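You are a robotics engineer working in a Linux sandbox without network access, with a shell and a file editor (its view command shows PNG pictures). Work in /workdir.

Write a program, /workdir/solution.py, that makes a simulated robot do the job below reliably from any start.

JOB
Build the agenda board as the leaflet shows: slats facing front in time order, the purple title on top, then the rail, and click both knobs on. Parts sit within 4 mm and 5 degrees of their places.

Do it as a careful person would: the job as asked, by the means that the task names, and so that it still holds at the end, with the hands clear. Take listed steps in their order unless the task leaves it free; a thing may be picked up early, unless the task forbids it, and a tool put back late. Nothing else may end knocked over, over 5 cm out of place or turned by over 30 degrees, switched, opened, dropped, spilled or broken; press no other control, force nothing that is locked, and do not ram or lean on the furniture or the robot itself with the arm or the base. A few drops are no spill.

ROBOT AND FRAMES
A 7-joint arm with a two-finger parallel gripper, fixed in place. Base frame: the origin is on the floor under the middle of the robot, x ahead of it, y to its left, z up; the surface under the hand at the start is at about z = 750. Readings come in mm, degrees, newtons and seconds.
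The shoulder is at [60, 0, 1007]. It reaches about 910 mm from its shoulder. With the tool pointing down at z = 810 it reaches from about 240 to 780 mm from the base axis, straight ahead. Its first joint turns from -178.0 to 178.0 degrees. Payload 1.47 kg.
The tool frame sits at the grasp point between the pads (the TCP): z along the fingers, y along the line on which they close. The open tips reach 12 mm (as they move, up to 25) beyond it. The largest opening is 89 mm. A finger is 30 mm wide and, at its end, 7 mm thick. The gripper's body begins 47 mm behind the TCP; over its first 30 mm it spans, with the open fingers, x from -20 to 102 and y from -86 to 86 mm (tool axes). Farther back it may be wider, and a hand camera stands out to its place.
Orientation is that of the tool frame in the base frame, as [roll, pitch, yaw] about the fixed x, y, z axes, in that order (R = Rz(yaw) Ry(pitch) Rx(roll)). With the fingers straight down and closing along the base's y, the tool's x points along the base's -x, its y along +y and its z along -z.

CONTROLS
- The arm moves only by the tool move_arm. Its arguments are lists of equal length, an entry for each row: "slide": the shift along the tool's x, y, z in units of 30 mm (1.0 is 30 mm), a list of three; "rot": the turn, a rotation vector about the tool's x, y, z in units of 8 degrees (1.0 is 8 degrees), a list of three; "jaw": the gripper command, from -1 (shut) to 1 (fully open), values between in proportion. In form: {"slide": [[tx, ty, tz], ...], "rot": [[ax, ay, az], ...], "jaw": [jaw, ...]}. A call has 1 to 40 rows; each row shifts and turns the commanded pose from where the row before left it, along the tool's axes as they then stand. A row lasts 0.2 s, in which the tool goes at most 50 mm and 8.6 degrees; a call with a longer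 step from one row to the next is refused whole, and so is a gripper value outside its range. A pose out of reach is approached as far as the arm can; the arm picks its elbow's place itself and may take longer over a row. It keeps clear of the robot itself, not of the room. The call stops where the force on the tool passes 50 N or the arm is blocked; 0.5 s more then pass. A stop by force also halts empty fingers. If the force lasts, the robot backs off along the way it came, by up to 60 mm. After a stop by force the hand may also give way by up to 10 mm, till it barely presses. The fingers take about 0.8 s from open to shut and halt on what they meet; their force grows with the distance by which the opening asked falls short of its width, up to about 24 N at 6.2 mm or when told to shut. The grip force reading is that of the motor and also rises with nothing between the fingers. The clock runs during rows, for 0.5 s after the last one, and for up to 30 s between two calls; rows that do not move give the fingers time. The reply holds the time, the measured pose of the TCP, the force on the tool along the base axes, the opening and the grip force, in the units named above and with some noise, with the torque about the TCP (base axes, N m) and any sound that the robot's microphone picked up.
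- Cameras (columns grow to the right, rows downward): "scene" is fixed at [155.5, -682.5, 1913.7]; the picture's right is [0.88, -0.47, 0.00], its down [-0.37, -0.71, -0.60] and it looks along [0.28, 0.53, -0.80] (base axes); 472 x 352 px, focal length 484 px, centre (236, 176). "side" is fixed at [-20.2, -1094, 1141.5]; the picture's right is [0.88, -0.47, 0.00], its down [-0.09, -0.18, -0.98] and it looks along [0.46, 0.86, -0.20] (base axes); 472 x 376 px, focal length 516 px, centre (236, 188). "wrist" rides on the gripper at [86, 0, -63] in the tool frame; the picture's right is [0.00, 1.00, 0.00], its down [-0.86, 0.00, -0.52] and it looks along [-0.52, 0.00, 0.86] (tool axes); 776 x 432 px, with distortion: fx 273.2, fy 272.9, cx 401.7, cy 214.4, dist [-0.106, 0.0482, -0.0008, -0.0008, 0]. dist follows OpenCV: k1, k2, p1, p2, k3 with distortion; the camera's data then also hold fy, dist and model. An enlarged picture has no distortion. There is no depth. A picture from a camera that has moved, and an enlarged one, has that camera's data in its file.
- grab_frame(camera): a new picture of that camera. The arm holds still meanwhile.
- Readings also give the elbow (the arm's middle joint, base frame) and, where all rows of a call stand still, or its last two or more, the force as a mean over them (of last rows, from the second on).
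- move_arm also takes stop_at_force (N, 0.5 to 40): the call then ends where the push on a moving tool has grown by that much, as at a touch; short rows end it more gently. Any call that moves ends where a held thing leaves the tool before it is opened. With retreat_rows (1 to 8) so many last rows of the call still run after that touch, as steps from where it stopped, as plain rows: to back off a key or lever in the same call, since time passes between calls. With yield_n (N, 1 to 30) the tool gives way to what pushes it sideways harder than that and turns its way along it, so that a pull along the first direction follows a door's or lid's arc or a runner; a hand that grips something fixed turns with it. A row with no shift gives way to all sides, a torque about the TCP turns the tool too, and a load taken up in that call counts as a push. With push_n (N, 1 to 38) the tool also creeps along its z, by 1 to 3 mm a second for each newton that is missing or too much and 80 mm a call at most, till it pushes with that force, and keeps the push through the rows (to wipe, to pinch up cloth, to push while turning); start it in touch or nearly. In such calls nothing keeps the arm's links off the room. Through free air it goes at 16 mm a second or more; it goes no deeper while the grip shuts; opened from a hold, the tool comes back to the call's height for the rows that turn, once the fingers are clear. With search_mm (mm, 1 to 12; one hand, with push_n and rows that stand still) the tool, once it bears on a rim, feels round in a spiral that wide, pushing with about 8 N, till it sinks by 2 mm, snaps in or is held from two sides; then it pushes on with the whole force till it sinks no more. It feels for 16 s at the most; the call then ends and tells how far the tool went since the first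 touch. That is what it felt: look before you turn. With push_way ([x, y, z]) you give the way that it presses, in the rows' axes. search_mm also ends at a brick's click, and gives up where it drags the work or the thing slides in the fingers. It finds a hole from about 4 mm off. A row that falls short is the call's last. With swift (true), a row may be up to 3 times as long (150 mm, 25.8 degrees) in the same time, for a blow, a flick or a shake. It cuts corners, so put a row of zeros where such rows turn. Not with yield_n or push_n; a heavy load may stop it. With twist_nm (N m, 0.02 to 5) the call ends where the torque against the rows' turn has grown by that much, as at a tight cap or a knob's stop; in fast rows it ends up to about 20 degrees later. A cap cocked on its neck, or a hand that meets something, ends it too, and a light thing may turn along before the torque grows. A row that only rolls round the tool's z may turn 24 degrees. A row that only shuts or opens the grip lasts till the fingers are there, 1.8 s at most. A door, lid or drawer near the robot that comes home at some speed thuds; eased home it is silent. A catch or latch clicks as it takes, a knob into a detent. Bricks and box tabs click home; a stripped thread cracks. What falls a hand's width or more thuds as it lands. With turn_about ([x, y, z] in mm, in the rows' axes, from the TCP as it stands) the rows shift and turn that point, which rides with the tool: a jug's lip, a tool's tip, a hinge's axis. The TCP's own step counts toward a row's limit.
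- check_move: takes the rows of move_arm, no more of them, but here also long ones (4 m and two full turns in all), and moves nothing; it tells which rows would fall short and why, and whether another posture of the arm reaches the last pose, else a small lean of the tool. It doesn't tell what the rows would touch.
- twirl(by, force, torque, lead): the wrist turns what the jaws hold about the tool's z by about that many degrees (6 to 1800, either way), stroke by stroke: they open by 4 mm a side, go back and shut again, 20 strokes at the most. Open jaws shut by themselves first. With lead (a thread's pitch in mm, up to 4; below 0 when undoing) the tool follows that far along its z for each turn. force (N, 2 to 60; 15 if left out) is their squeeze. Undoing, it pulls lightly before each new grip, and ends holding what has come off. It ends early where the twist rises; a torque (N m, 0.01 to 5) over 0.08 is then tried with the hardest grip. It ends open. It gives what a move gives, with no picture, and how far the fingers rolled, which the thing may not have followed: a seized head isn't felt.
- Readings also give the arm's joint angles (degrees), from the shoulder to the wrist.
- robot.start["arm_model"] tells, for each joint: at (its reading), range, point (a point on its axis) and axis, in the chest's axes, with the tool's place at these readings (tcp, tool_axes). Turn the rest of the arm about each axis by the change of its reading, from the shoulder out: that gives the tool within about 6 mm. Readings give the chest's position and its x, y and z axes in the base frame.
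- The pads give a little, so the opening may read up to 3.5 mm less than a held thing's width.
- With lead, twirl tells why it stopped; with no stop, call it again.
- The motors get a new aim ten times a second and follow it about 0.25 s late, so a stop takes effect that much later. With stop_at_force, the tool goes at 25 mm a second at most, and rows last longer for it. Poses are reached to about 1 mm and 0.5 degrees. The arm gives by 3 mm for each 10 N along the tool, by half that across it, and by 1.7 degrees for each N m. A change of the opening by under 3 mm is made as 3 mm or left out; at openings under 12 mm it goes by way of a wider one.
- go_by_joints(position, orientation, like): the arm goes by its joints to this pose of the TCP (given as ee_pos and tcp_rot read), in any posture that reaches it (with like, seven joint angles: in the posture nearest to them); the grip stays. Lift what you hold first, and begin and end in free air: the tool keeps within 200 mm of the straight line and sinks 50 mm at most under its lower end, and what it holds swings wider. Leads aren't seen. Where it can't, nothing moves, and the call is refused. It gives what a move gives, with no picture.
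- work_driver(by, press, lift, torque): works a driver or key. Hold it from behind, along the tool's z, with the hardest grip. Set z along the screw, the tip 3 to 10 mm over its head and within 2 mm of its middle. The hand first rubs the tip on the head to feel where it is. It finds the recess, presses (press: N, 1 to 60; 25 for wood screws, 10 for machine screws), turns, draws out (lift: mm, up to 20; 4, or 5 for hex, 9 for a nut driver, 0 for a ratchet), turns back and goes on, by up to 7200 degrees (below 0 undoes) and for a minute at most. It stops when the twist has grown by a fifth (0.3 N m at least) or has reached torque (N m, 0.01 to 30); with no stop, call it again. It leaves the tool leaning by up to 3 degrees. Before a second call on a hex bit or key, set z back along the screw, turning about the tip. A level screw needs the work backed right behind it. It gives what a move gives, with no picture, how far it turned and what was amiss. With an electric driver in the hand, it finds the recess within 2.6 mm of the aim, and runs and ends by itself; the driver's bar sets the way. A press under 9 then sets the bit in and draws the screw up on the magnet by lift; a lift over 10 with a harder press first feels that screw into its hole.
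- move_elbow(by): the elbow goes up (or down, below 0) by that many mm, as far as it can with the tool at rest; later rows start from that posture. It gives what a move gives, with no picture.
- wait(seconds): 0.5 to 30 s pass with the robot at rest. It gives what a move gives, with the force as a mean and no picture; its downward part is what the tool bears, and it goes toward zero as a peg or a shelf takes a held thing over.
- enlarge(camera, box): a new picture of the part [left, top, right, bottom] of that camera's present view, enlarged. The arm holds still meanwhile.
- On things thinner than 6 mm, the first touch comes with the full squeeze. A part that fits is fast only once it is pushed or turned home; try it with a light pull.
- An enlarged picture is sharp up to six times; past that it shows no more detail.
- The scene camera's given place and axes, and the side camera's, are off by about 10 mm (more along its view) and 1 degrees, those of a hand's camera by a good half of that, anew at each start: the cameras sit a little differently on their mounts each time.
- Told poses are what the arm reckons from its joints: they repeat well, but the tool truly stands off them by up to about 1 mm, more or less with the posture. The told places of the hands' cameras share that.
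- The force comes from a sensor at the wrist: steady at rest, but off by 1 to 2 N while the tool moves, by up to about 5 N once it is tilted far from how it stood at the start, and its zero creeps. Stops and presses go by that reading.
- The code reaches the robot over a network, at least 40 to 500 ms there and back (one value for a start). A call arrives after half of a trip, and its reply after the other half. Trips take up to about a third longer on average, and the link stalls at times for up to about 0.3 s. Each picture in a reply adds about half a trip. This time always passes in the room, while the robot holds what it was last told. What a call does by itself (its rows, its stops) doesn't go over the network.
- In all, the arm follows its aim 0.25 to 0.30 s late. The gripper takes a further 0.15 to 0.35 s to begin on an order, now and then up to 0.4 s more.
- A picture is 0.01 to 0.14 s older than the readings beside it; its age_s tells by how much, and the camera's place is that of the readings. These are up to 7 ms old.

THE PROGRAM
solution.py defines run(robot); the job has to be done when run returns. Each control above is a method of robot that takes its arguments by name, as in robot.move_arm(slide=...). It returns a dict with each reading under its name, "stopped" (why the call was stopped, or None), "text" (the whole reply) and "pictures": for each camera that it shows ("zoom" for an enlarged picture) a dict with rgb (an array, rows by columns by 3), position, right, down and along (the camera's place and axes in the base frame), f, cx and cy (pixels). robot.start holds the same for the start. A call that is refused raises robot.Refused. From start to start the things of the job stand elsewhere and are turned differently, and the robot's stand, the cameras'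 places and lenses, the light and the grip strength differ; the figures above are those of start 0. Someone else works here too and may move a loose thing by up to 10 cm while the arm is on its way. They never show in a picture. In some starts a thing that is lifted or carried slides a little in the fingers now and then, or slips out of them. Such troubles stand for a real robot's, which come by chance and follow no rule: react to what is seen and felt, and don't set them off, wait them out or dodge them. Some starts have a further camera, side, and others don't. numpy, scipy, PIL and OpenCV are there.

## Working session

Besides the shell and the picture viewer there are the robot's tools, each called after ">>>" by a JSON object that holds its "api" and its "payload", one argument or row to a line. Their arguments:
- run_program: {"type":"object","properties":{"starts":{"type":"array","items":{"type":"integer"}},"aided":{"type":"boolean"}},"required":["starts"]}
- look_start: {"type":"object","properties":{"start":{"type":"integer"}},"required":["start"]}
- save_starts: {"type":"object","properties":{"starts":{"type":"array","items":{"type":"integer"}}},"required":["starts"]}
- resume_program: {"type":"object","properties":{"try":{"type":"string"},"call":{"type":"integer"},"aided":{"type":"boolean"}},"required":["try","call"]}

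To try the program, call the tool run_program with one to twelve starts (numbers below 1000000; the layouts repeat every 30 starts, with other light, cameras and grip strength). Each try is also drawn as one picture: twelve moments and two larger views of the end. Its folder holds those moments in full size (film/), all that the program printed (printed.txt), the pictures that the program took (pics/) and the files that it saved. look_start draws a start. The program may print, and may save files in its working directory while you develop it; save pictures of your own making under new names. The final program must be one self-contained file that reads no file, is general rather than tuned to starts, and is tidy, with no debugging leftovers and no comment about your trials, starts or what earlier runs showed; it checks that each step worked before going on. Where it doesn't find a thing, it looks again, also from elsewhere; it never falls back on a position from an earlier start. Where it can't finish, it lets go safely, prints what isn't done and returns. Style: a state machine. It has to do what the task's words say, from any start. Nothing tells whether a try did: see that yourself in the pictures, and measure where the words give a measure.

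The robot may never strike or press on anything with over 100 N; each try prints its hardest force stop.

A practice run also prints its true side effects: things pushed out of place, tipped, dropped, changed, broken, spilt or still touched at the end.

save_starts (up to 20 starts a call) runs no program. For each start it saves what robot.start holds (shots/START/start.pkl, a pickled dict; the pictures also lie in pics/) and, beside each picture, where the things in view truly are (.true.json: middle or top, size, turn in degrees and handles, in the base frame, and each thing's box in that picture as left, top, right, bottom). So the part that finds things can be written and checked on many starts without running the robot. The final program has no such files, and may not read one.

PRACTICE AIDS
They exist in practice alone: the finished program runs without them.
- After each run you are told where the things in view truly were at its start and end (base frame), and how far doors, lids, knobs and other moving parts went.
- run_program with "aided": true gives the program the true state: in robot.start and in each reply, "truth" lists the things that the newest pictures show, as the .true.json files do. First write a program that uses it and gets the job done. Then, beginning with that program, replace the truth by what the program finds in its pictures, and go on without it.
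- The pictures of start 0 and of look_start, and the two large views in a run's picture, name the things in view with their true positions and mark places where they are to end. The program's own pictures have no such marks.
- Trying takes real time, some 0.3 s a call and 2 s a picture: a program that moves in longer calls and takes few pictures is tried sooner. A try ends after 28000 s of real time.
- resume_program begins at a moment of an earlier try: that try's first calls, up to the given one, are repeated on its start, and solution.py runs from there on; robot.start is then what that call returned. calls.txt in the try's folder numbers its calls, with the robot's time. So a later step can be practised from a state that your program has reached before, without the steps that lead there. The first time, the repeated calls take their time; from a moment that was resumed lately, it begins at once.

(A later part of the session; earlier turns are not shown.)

View /workdir/runs/005_start0/leaflet.png

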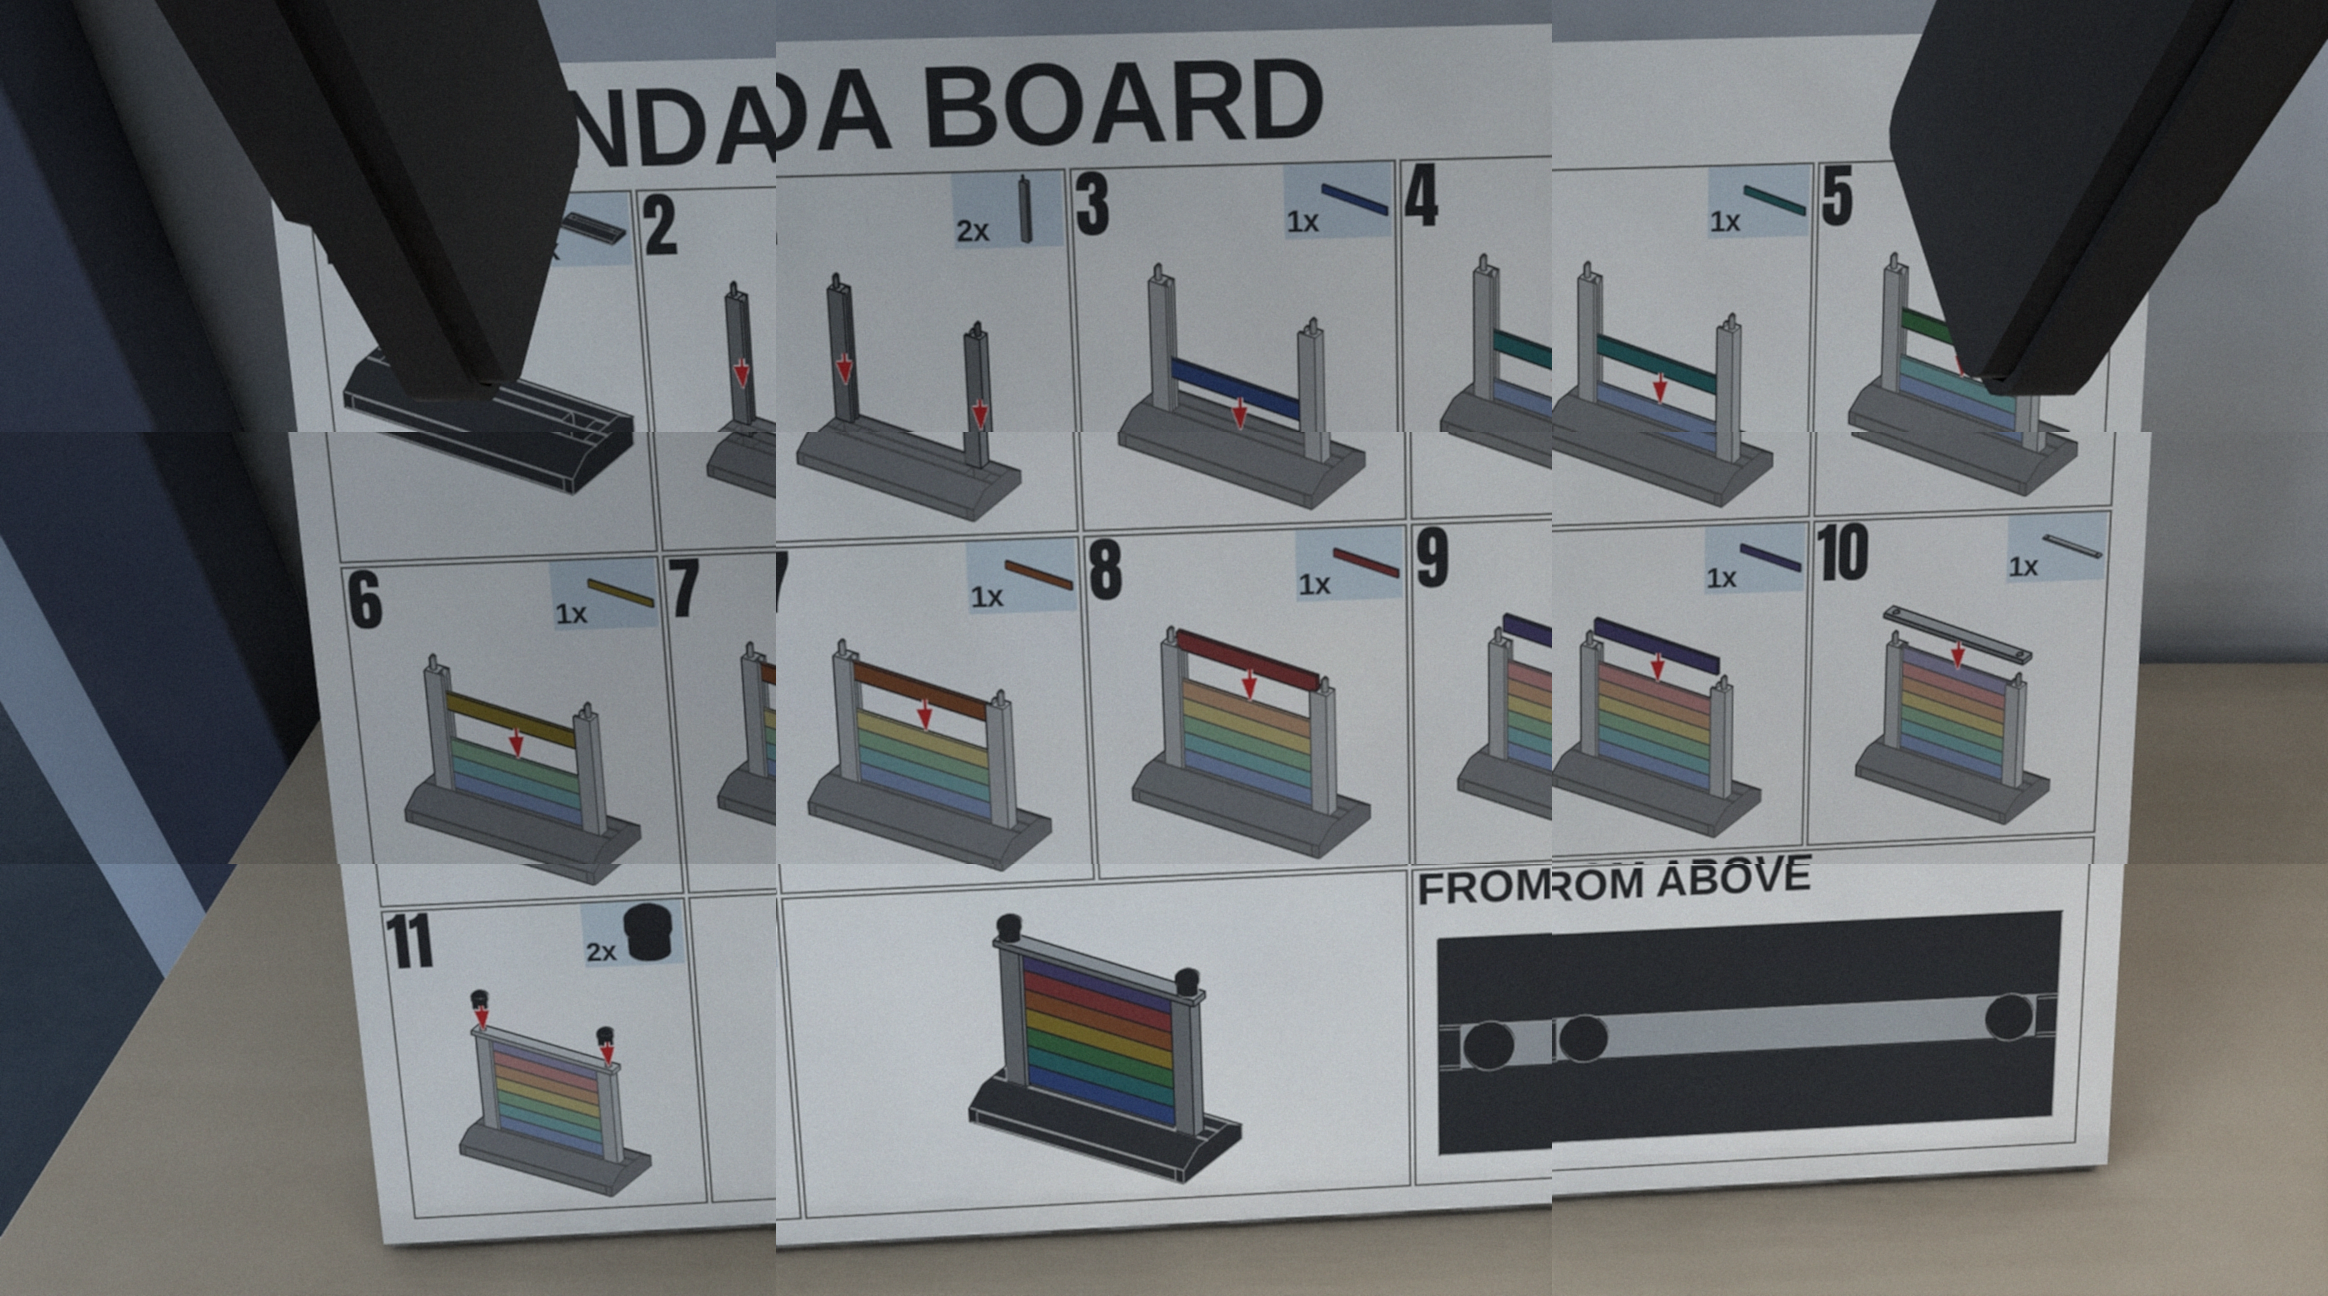

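```bash
cd /workdir; ls runs/005_start0; cat > dev/tile.py <<'E'
import sys,cv2,numpy as np
out=sys.argv[1]; n=int(sys.argv[2]); ims=[cv2.imread(f) for f in sys.argv[3:]]
h=max(i.shape[0] for i in ims); w=max(i.shape[1] for i in ims)
ims=[cv2.copyMakeBorder(i,0,h-i.shape[0],0,w-i.shape[1],0) for i in ims]
for i,f in zip(ims,sys.argv[3:]): cv2.putText(i,f.split('/')[-1],(4,14),0,0.45,(0,255,255),1)
while len(ims)%n: ims.append(ims[0]*0)
cv2.imwrite(out,np.vstack([np.hstack(ims[i:i+n]) for i in range(0,len(ims),n)]))
E
cd runs/005_start0; python3 ../../dev/tile.py ../../tmp/a.png 2 slats.png plinth1.png post1.png post2.png rail1.png rail2.png knob.png
```

```text
calls.txt
film
film.png
knob.pkl
knob.png
leaflet.png
pics
plinth1.pkl
plinth1.png
post1.pkl
post1.png
post2.pkl
post2.png
printed.txt
rail1.pkl
rail1.png
rail2.pkl
rail2.png
slats.pkl
slats.png
solution.py
```

View /workdir/tmp/a.png

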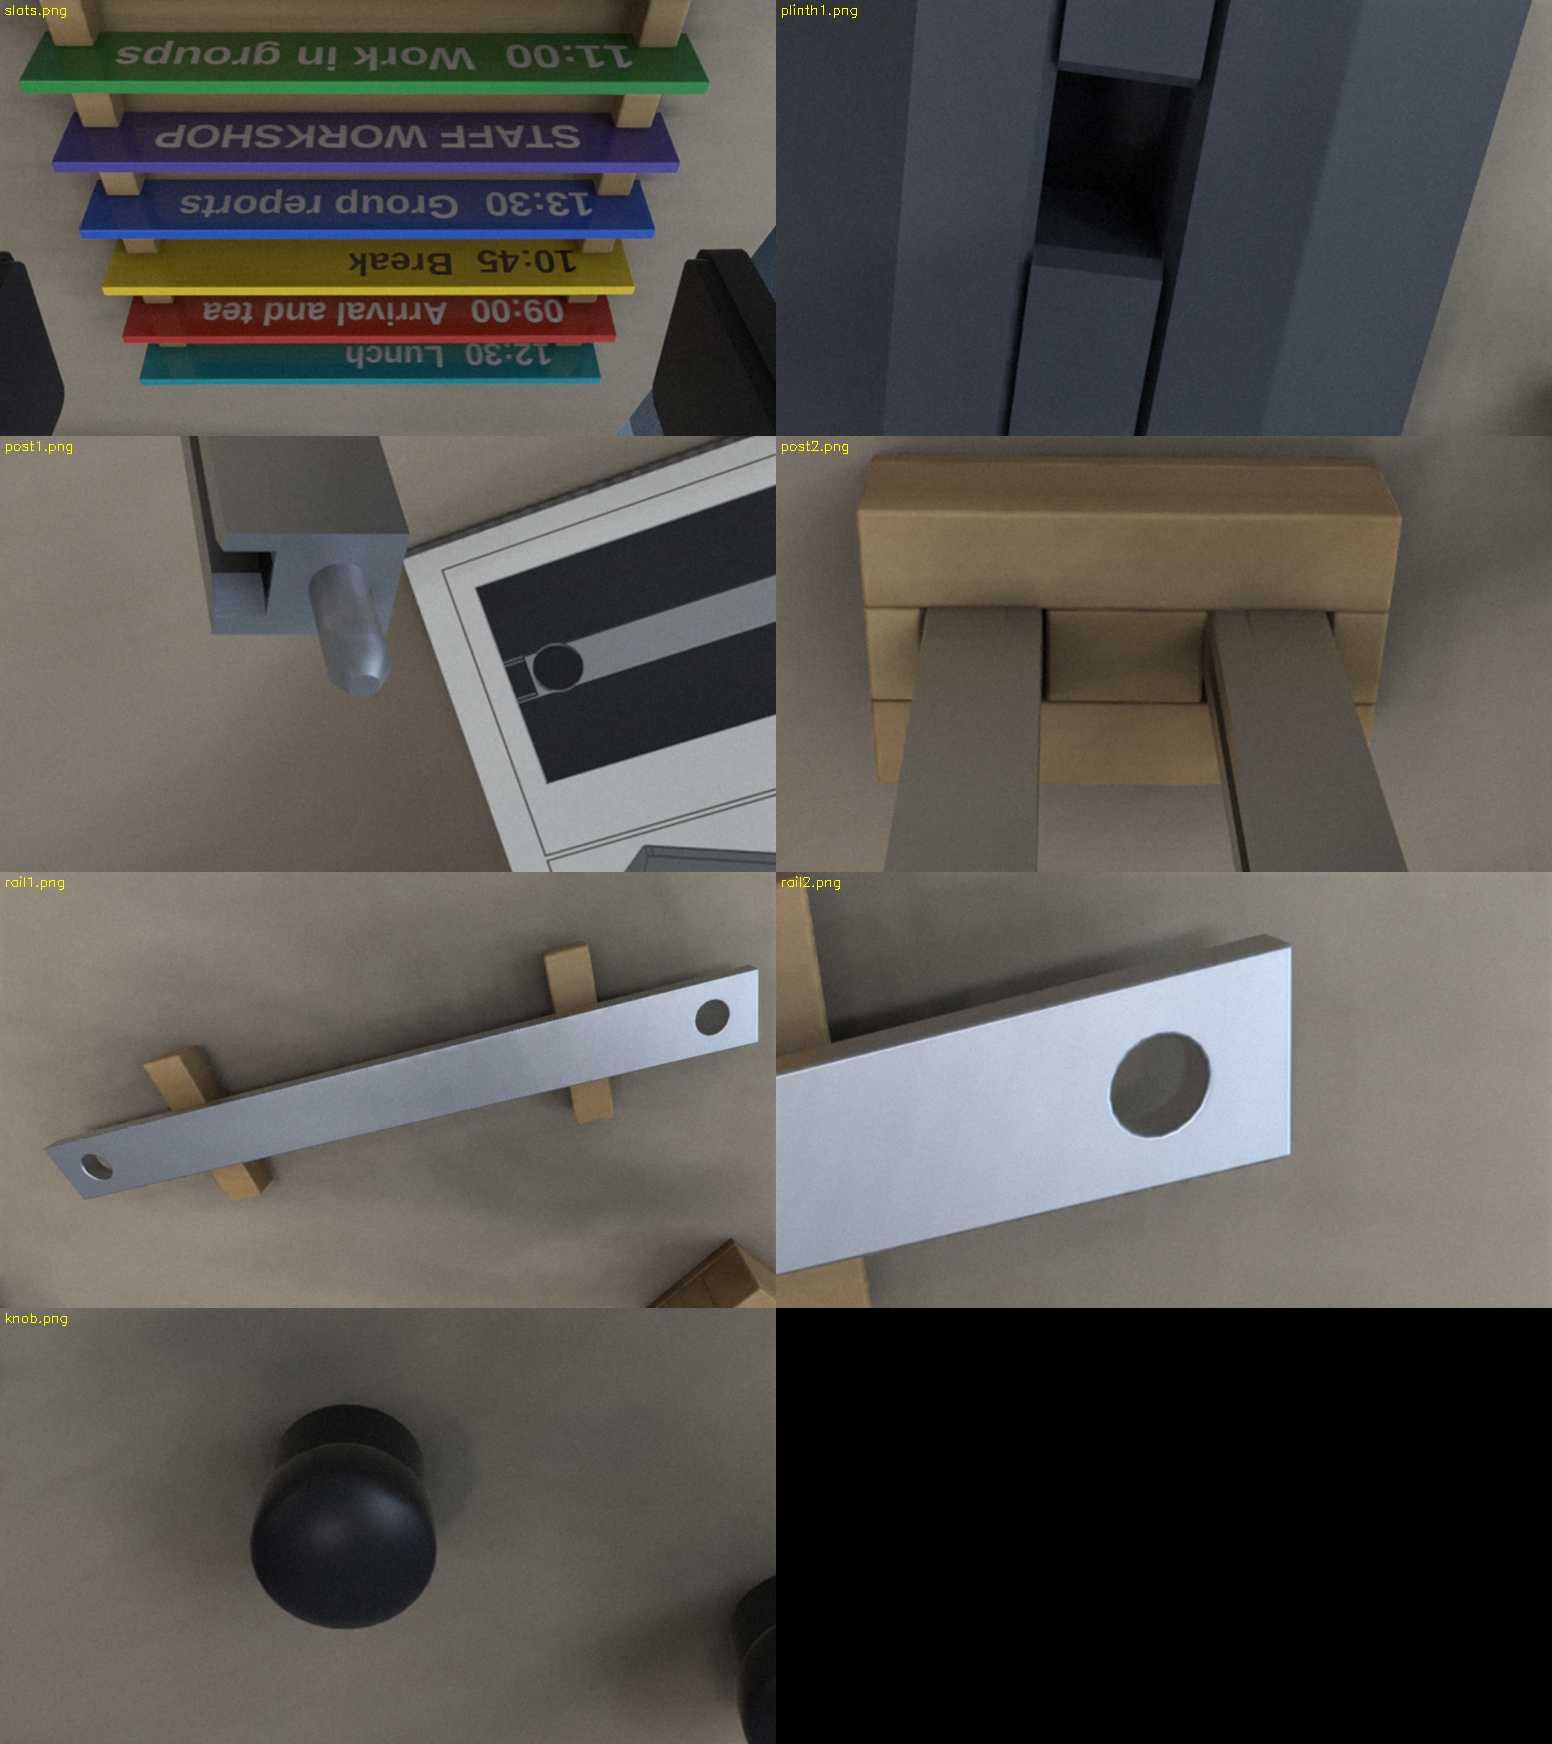

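```bash
cd /workdir; cat > dev/base.py <<'E'
import numpy as np, cv2, pickle
from scipy.spatial.transform import Rotation as Rot
LOG=open('log.txt','w',buffering=1)
def log(*a): print(*a,file=LOG)
def pose_of(r):
    return np.array(r['ee_pos'],float), Rot.from_euler('xyz',r['tcp_rot'],degrees=True).as_matrix()

def down(yaw, tilt=0):
    return Rot.from_euler('z',yaw,degrees=True).as_matrix()@np.diag([-1.,1,-1])@Rot.from_euler('y',tilt,degrees=True).as_matrix()

def project(pic,P):
    P=np.atleast_2d(P)-pic['position']
    x=P@pic['right']/(P@pic['along']); y=P@pic['down']/(P@pic['along'])
    if 'dist' in pic:
        k1,k2,p1,p2,_=pic['dist']; r2=x*x+y*y; g=1+k1*r2+k2*r2*r2
        x,y=x*g+2*p1*x*y+p2*(r2+2*x*x), y*g+p1*(r2+2*y*y)+2*p2*x*y
    return np.c_[x*pic['f']+pic['cx'],y*pic.get('fy',pic['f'])+pic['cy']]
CAMP=np.array([86.,0,-63.3]); CAMA=np.array([-0.517,0,0.856])
class Arm:
    def __init__(s,robot):
        s.r=robot; s.last=robot.start; s.p,s.R=pose_of(robot.start); s.jaw=1.0; s.w=robot.start['pictures']['wrist']
    def go(s,p,R=None,step=45,**kw):
        p=np.array(p,float); R=s.R if R is None else R
        rv=Rot.from_matrix(s.R.T@R).as_rotvec(degrees=True)
        n=max(1,int(np.ceil(max(np.linalg.norm(p-s.p)/step,np.linalg.norm(rv)/8))))
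        sl=[];ro=[];Rc=s.R.copy()
        for i in range(n):
            sl.append(list(Rc.T@(p-s.p)/n/30)); ro.append(list(rv/n/8)); Rc=Rc@Rot.from_rotvec(rv/n,degrees=True).as_matrix()
        r=s.r.move_arm(slide=sl,rot=ro,jaw=[s.jaw]*n,**kw)
        s.p,s.R=p,R; s.last=r
        if r['stopped']: s.p,s.R=pose_of(r)
        log('go',r['time'],np.round(p,1),r['ee_pos'],r['tcp_rot'],r['stopped'],r['contact_force'],r['moment'],r['width'],r['joint angles'])
        return r
    def grip(s,w):
        s.jaw=float(np.clip(w/89*2-1,-1,1))
        r=s.last=s.r.move_arm(slide=[[0,0,0]],rot=[[0,0,0]],jaw=[s.jaw]); log('grip',w,r['width'],r['grip_force'],r['contact_force'],r['moment'],r['ee_pos'])
        return r
    def save(s,name,r,key):
        z=dict(r['pictures'][key]); z['reading']={k:v for k,v in r.items() if k not in('pictures',)}
        cv2.imwrite(name+'.png',z['rgb'][:,:,::-1]); pickle.dump(z,open(name+'.pkl','wb')); return z
    def grab(s,name,cam='wrist'):
        return s.save(name,s.r.grab_frame(camera=cam),cam)
    def zoom(s,name,P,w,cam='wrist'):
        if cam=='wrist':
            pic=dict(s.w); pic['position']=s.p+s.R@CAMP; pic['along']=s.R@CAMA; pic['right']=s.R[:,1]; pic['down']=np.cross(pic['along'],pic['right'])
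        else: pic=s.r.start['pictures'][cam]
        H,W=pic['rgb'].shape[:2]
        u,v=project(pic,P)[0]
        h=w*H/W
        u=np.clip(u,w/2,W-w/2); v=np.clip(v,h/2,H-h/2)
        return s.save(name,s.r.enlarge(camera=cam,box=[int(u-w/2),int(v-h/2),int(u+w/2),int(v+h/2)]),'zoom')
    def view(s,P,yaw,tilt,d,off=0):
        R=down(yaw,tilt); a=R@Rot.from_euler('y',off,degrees=True).as_matrix()@CAMA
        return s.go(np.array(P)-a*d-R@CAMP,R)
E
cat dev/base.py > solution.py; cat >> solution.py <<'E'
def run(robot):
    a=Arm(robot)
    a.go([450,100,1100],down(-40))
    a.grip(5)
    a.go([450,-200,1050],down(-70))
    a.go([450,-200,1050],down(-27.7-180+90))
    a.zoom('sil_y',[450,-200,1150],180,'side')
    a.go([450,-200,1050],down(-27.7-180))
    a.zoom('sil_x',[450,-200,1150],180,'side')
    a.zoom('sil_x2',[450,-200,1080],90,'side')
    a.grab('closed')
    for w in (0,12,16,20,30,45,60,89): a.grip(w)
    for i in range(6): a.go(a.p+[0.2,0,0])
    for i in range(6): a.go(a.p+[-0.2,0.3,0])
    for i in range(4): a.go(a.p,Rot.from_euler('z',0.1,degrees=True).as_matrix()@a.R)
    for i in range(3): r=robot.wait(seconds=0.5); log(r['text'])
    log(robot.check_move(slide=[[15,0,0]],rot=[[0,0,0]],jaw=[1])['text'])
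    # posts
    T=[617,-56,955]
    for k,(yaw,tilt) in enumerate([(-200,10),(-140,10),(-100,0),(-50,10)]):
        a.go(a.p*[1,1,0]+[0,0,1100])
        a.view(T,yaw,tilt,190,15); a.zoom(f'posttop{k}',T,130); a.zoom(f'postall{k}',[605,-84,880],400)
    a.go([500,100,1100],down(-60))
    C=np.array([499,106,786.])
    for k,(yaw,tilt) in enumerate([(-30,10),(-98,0),(-188,10),(-278,0)]):
        a.view(C,yaw,tilt,300,15); a.zoom(f'pl{k}',C,480 if k%2==0 else 300)
        a.zoom(f'sock{k}',C+108*np.array([np.cos(np.radians(172)),np.sin(np.radians(172)),0]),130)
    a.go([430,310,1050],down(-220))
    a.view([470,307,770],-171,0,220,0); a.zoom('slatback',[470,307,770],330)
E
```

```text
(no output)
```

>>> {"api": "run_program", "payload": {
  "starts": [0]
}}

```text
start 0: the program ran to its end; ended at 92 s after 69 calls; force stops 0; side effects: none; picture: runs/006_start0/film.png
truly, at the start (base frame, mm): agenda plinth middle [499.0, 106.0, 768.0], turned 172.0 degrees; grooved post middle [617.0, -56.0, 864.0], turned -113.0 degrees; grooved post middle [593.0, -112.0, 864.0], turned 67.0 degrees; blue slat middle [540.0, 317.0, 768.0], turned -81.0 degrees; teal slat middle [641.0, 332.0, 768.0], turned -81.0 degrees; green slat middle [473.0, 307.0, 768.0], turned -81.0 degrees; yellow slat middle [574.0, 322.0, 768.0], turned -81.0 degrees; orange slat middle [439.0, 302.0, 768.0], turned -81.0 degrees; red slat middle [607.0, 327.0, 768.0], turned -81.0 degrees; purple slat middle [506.0, 312.0, 768.0], turned -81.0 degrees; top rail middle [523.0, -277.0, 768.0], turned -62.0 degrees; black knob middle [746.0, -294.0, 763.0], turned 177.0 degrees; black knob middle [702.0, -355.0, 763.0], turned -126.0 degrees; slat rack middle [540.0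, 317.0, 757.0], turned -81.0 degrees
truly, at the end (base frame, mm): agenda plinth middle [499.0, 106.0, 768.0], turned 172.0 degrees; grooved post middle [617.0, -56.0, 864.0], turned -113.0 degrees; grooved post middle [593.0, -112.0, 864.0], turned 67.0 degrees; blue slat middle [540.0, 317.0, 768.0], turned -81.0 degrees; teal slat middle [641.0, 332.0, 768.0], turned -81.0 degrees; green slat middle [473.0, 307.0, 768.0], turned -81.0 degrees; yellow slat middle [574.0, 322.0, 768.0], turned -81.0 degrees; orange slat middle [439.0, 302.0, 768.0], turned -81.0 degrees; red slat middle [607.0, 327.0, 768.0], turned -81.0 degrees; purple slat middle [506.0, 312.0, 768.0], turned -81.0 degrees; top rail middle [523.0, -277.0, 768.0], turned -62.0 degrees; black knob middle [746.0, -294.0, 763.0], turned 177.0 degrees; black knob middle [702.0, -355.0, 763.0], turned -126.0 degrees; slat rack middle [540.0, 317.0, 757.0], turned -81.0 degrees; agenda board leaflet middle [883.0, 170.0, 883.0], turned -86.0 degrees; post block middle [605.0, -84.0, 768.0], turned -113.0 degrees
```

```bash
cd /workdir/runs/006_start0; grep -v chest log.txt | cut -c1-230 | sed 's/, / /g'; python3 ../../dev/tile.py ../../tmp/a.png 3 sil_y.png sil_x.png sil_x2.png;  python3 ../../dev/tile.py ../../tmp/b.png 2 closed.png slatback.png posttop?.png pl?.png
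```

```text
go 1.8 [ 450.  100. 1100.] [450.4 99.9 1100.0] [-180.0 -0.3 139.9] None [0.1 -0.1 -0.5] [0.02 0.03 -0.02] 88.8 [29.0 -14.6 -12.6 109.9 -2.9 84.5 -122.8]
grip 5 5.2 0.1 [0.0 -0.1 0.3] [0.01 0.01 0.01] [450.1 99.6 1100.1]
go 6.9 [ 450. -200. 1050.] [450.2 -198.9 1050.2] [179.8 0.1 110.2] None [-0.3 0.2 0.3] [-0.02 -0.04 0.0] 5.2 [11.4 -10.2 -35.2 112.1 -6.0 76.1 -132.2]
go 9.8 [ 450. -200. 1050.] [449.7 -200.3 1050.2] [179.9 0.1 62.3] None [-0.1 -0.1 -0.3] [0.02 0.0 0.01] 5.2 [6.6 -9.6 -31.0 112.1 -5.2 76.1 -85.1]
go 13.6 [ 450. -200. 1050.] [450.1 -199.8 1050.1] [179.9 0.1 -27.7] None [0.0 -0.3 0.0] [0.04 0.0 0.01] 5.2 [-1.2 -8.7 -23.9 111.8 -3.7 76.3 3.7]
grip 0 0.0 18.6 [-0.1 -0.3 0.1] [0.04 -0.01 0.01] [449.9 -200.2 1050.0]
grip 12 12.0 0.0 [0.0 -0.3 0.1] [0.04 0.0 0.01] [449.9 -200.2 1050.0]
grip 16 16.0 0.1 [0.0 -0.4 0.1] [0.04 0.01 0.01] [449.9 -200.2 1050.0]
grip 20 20.0 0.0 [0.0 -0.4 0.1] [0.05 0.0 0.01] [449.9 -200.2 1050.0]
grip 30 30.0 0.0 [0.0 -0.4 0.2] [0.05 0.0 0.01] [449.9 -200.2 1050.0]
grip 45 44.9 0.2 [0.0 -0.3 0.1] [0.02 0.0 0.01] [449.9 -200.2 1050.0]
grip 60 60.1 0.2 [0.0 -0.4 0.1] [0.05 0.0 0.01] [449.9 -200.2 1050.0]
grip 89 88.8 0.0 [-0.1 -0.2 0.2] [0.02 -0.01 0.01] [449.9 -200.2 1050.0]
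go 28.4 [ 450.2 -200.  1050. ] [449.9 -200.2 1050.0] [179.9 0.1 -27.6] None [-0.1 -0.3 0.1] [0.03 -0.01 0.01] 88.8 [-1.2 -8.7 -24.0 111.8 -3.7 76.3 3.5]
go 29.5 [ 450.4 -200.  1050. ] [449.9 -200.2 1050.0] [179.9 0.1 -27.6] None [-0.1 -0.3 0.1] [0.04 -0.01 0.01] 88.8 [-1.2 -8.7 -24.0 111.8 -3.7 76.3 3.5]
go 30.6 [ 450.6 -200.  1050. ] [450.8 -200.6 1050.2] [179.9 0.2 -27.6] None [-0.1 -0.1 0.2] [0.0 0.01 0.01] 88.8 [-1.2 -8.5 -24.0 111.6 -3.6 76.3 3.5]
go 31.7 [ 450.8 -200.  1050. ] [450.8 -200.6 1050.2] [179.9 0.1 -27.6] None [-0.1 -0.1 0.2] [0.01 0.01 0.01] 88.8 [-1.2 -8.5 -24.0 111.6 -3.6 76.3 3.5]
go 32.9 [ 451. -200. 1050.] [450.8 -200.6 1050.2] [179.9 0.1 -27.6] None [0.0 0.0 0.2] [-0.01 0.02 0.01] 88.8 [-1.2 -8.5 -24.0 111.6 -3.6 76.3 3.5]
go 34.0 [ 451.2 -200.  1050. ] [451.1 -199.6 1050.2] [179.9 0.1 -27.6] None [-0.3 0.0 0.2] [-0.01 -0.02 0.01] 88.8 [-1.1 -8.5 -24.0 111.6 -3.6 76.3 3.6]
go 35.1 [ 451.  -199.7 1050. ] [451.1 -199.7 1050.2] [179.9 0.1 -27.6] None [-0.2 0.1 0.2] [-0.01 -0.02 0.0] 88.8 [-1.1 -8.5 -24.0 111.6 -3.6 76.3 3.6]
go 36.1 [ 450.8 -199.4 1050. ] [451.1 -199.7 1050.2] [179.9 0.1 -27.6] None [-0.2 0.1 0.2] [-0.03 -0.01 0.0] 88.8 [-1.1 -8.5 -24.0 111.6 -3.6 76.3 3.6]
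go 37.3 [ 450.6 -199.1 1050. ] [450.3 -199.3 1050.1] [179.9 0.1 -27.6] None [-0.2 0.0 0.1] [0.0 -0.02 0.01] 88.8 [-1.1 -8.7 -23.9 111.8 -3.7 76.3 3.7]
go 38.4 [ 450.4 -198.8 1050. ] [450.3 -199.2 1050.0] [179.9 0.1 -27.6] None [-0.2 -0.1 0.1] [0.01 -0.03 0.01] 88.8 [-1.1 -8.7 -23.9 111.8 -3.7 76.3 3.7]
go 39.5 [ 450.2 -198.5 1050. ] [450.9 -198.2 1050.2] [179.9 0.1 -27.6] None [-0.1 0.0 0.1] [0.01 -0.01 0.0] 88.8 [-1.1 -8.7 -23.8 111.8 -3.7 76.3 3.8]
go 40.5 [ 450.  -198.2 1050. ] [450.8 -198.2 1050.2] [179.9 0.1 -27.6] None [-0.1 -0.2 0.2] [0.02 0.0 0.0] 88.8 [-1.1 -8.7 -23.8 111.8 -3.7 76.3 3.8]
go 41.6 [ 450.  -198.2 1050. ] [450.8 -198.2 1050.2] [179.9 0.1 -27.6] None [-0.1 -0.2 0.1] [0.02 -0.02 0.0] 88.8 [-1.1 -8.7 -23.8 111.8 -3.7 76.3 3.8]
go 42.8 [ 450.  -198.2 1050. ] [450.8 -198.2 1050.2] [179.9 0.1 -27.6] None [-0.1 -0.2 0.2] [0.03 0.0 0.0] 88.8 [-1.1 -8.7 -23.8 111.8 -3.7 76.3 3.8]
go 44.0 [ 450.  -198.2 1050. ] [450.8 -198.2 1050.2] [179.9 0.1 -27.6] None [-0.1 -0.2 0.1] [0.03 -0.01 0.0] 88.8 [-1.1 -8.7 -23.8 111.8 -3.7 76.3 3.8]
go 45.2 [ 450.  -198.2 1050. ] [450.8 -198.2 1050.2] [179.9 0.1 -27.6] None [-0.2 -0.2 0.2] [0.03 -0.02 0.0] 88.8 [-1.1 -8.7 -23.8 111.8 -3.7 76.3 3.8]
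time: 46.6
ee_pos: [450.8 -198.2 1050.2]
tcp_rot: [179.9 0.1 -27.6]
contact_force: [-0.2 -0.1 0.2]
mean force: [-0.15 -0.14 0.12]
moment: [0.02 -0.02 0.0]
width: 88.8
grip_force: 0.0
joint angles: [-1.1 -8.7 -23.8 111.8 -3.7 76.3 3.8]
elbow: [62.9 -21.0 1304.1]
time: 48.1
ee_pos: [450.8 -198.2 1050.2]
tcp_rot: [179.9 0.1 -27.6]
contact_force: [-0.2 -0.2 0.1]
mean force: [-0.15 -0.14 0.1]
moment: [0.03 -0.02 0.01]
width: 88.8
grip_force: 0.1
joint angles: [-1.1 -8.7 -23.8 111.8 -3.7 76.3 3.8]
elbow: [62.9 -21.0 1304.1]
time: 49.5
ee_pos: [450.8 -198.2 1050.2]
tcp_rot: [179.9 0.1 -27.6]
contact_force: [-0.1 -0.1 0.2]
mean force: [-0.17 -0.13 0.11]
moment: [0.02 -0.01 0.0]
width: 88.8
grip_force: 0.1
joint angles: [-1.1 -8.7 -23.8 111.8 -3.7 76.3 3.8]
elbow: [62.9 -21.0 1304.1]
would fall short: row 1 (row 1: the arm is stretched; short by 231.0 mm and 0.0 degrees; no clear posture reaches the last pose from here)
go 51.2 [ 450.  -198.2 1100. ] [450.3 -198.0 1100.4] [179.9 0.1 -27.6] None [-0.3 0.0 -0.2] [0.0 -0.04 0.0] 88.8 [-1.1 -8.3 -23.5 103.3 -3.4 84.5 3.5]
go 53.2 [ 566.8  -37.7 1066.6] [567.2 -37.5 1066.9] [-180.0 -10.1 -20.1] None [-0.3 -0.2 0.5] [0.02 -0.03 0.02] 88.8 [8.2 -2.3 -10.9 105.7 -3.8 66.9 18.5]
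go 55.6 [ 566.8  -37.7 1100. ] [567.1 -37.6 1100.7] [-179.9 -10.2 -20.0] None [-0.4 0.1 0.0] [-0.02 -0.07 0.0] 88.8 [8.1 -2.1 -10.8 100.1 -3.5 72.3 18.0]
go 58.3 [ 576.1  -90.3 1066.6] [576.5 -90.4 1066.6] [-179.9 -9.9 40.1] None [-0.3 -0.5 -0.3] [0.07 -0.05 0.01] 88.8 [2.3 4.0 -16.3 97.8 9.6 72.8 -56.3]
go 60.8 [ 576.1  -90.3 1100. ] [576.5 -90.3 1100.3] [180.0 -9.9 39.9] None [-0.4 -0.2 0.2] [0.03 -0.02 0.0] 88.8 [2.0 4.3 -16.3 91.9 9.4 78.2 -55.5]
go 63.0 [ 611.2  -88.7 1074.2] [611.2 -89.2 1075.3] [179.9 -0.1 80.0] None [-0.5 -0.4 0.0] [0.05 -0.06 0.0] 88.8 [4.5 17.2 -17.2 78.1 5.1 85.3 -92.4]
go 65.3 [ 611.2  -88.7 1100. ] [611.8 -88.4 1100.6] [179.8 -0.1 79.9] None [-0.3 -0.2 -0.2] [0.03 -0.03 0.0] 88.8 [3.9 18.4 -17.1 72.2 5.4 90.0 -92.2]
go 67.7 [ 651.3  -96.9 1066.6] [651.1 -96.9 1067.0] [179.8 -9.8 130.0] None [-0.5 0.1 0.2] [-0.02 -0.05 0.01] 88.8 [-8.7 39.2 -7.3 43.9 10.8 104.9 -142.7]
go 71.0 [ 500.  100. 1100.] [499.2 99.3 1099.3] [179.8 0.2 119.9] None [-0.1 0.2 0.2] [-0.03 -0.01 0.02] 88.8 [11.8 -5.4 1.0 101.3 -0.1 83.9 -107.1]
go 72.7 [ 535.1   85.2 1007. ] [535.6 84.9 1007.1] [179.7 -9.9 150.1] None [-0.2 0.2 -0.1] [-0.02 -0.03 0.0] 88.8 [8.8 7.6 -1.8 100.1 6.5 80.2 -144.6]
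go 76.6 [ 498.6  103.4 1010.9] [498.9 103.6 1011.8] [-180.0 0.0 81.9] None [-0.6 -0.2 0.0] [0.04 -0.07 0.01] 88.8 [11.9 -5.0 1.4 115.1 0.1 69.9 -68.7]
go 81.0 [ 457.7  111.8 1007. ] [457.4 111.7 1007.3] [179.9 -10.2 -8.1] None [0.1 -0.2 0.1] [0.03 0.02 0.01] 88.8 [4.0 -19.8 12.4 132.4 -0.1 57.7 24.2]
go 85.5 [ 499.4  108.6 1010.9] [499.2 109.0 1011.3] [-179.9 -0.2 -98.3] None [-0.4 -0.3 -0.2] [0.05 -0.05 0.0] 88.8 [-6.5 -5.0 19.8 114.9 1.5 69.8 111.0]
go 89.1 [ 430.  310. 1050.] [430.0 310.3 1050.4] [179.9 -0.3 -40.1] None [-0.3 -0.1 -0.2] [0.02 -0.03 0.01] 88.8 [8.3 0.8 32.1 102.4 -0.7 77.0 80.6]
go 91.4 [497.4 311.3 895. ] [497.3 311.5 895.4] [180.0 0.0 8.9] None [-0.6 0.0 -0.4] [0.02 -0.05 0.01] 88.8 [7.1 19.3 31.5 107.5 -12.0 56.3 34.8]
```

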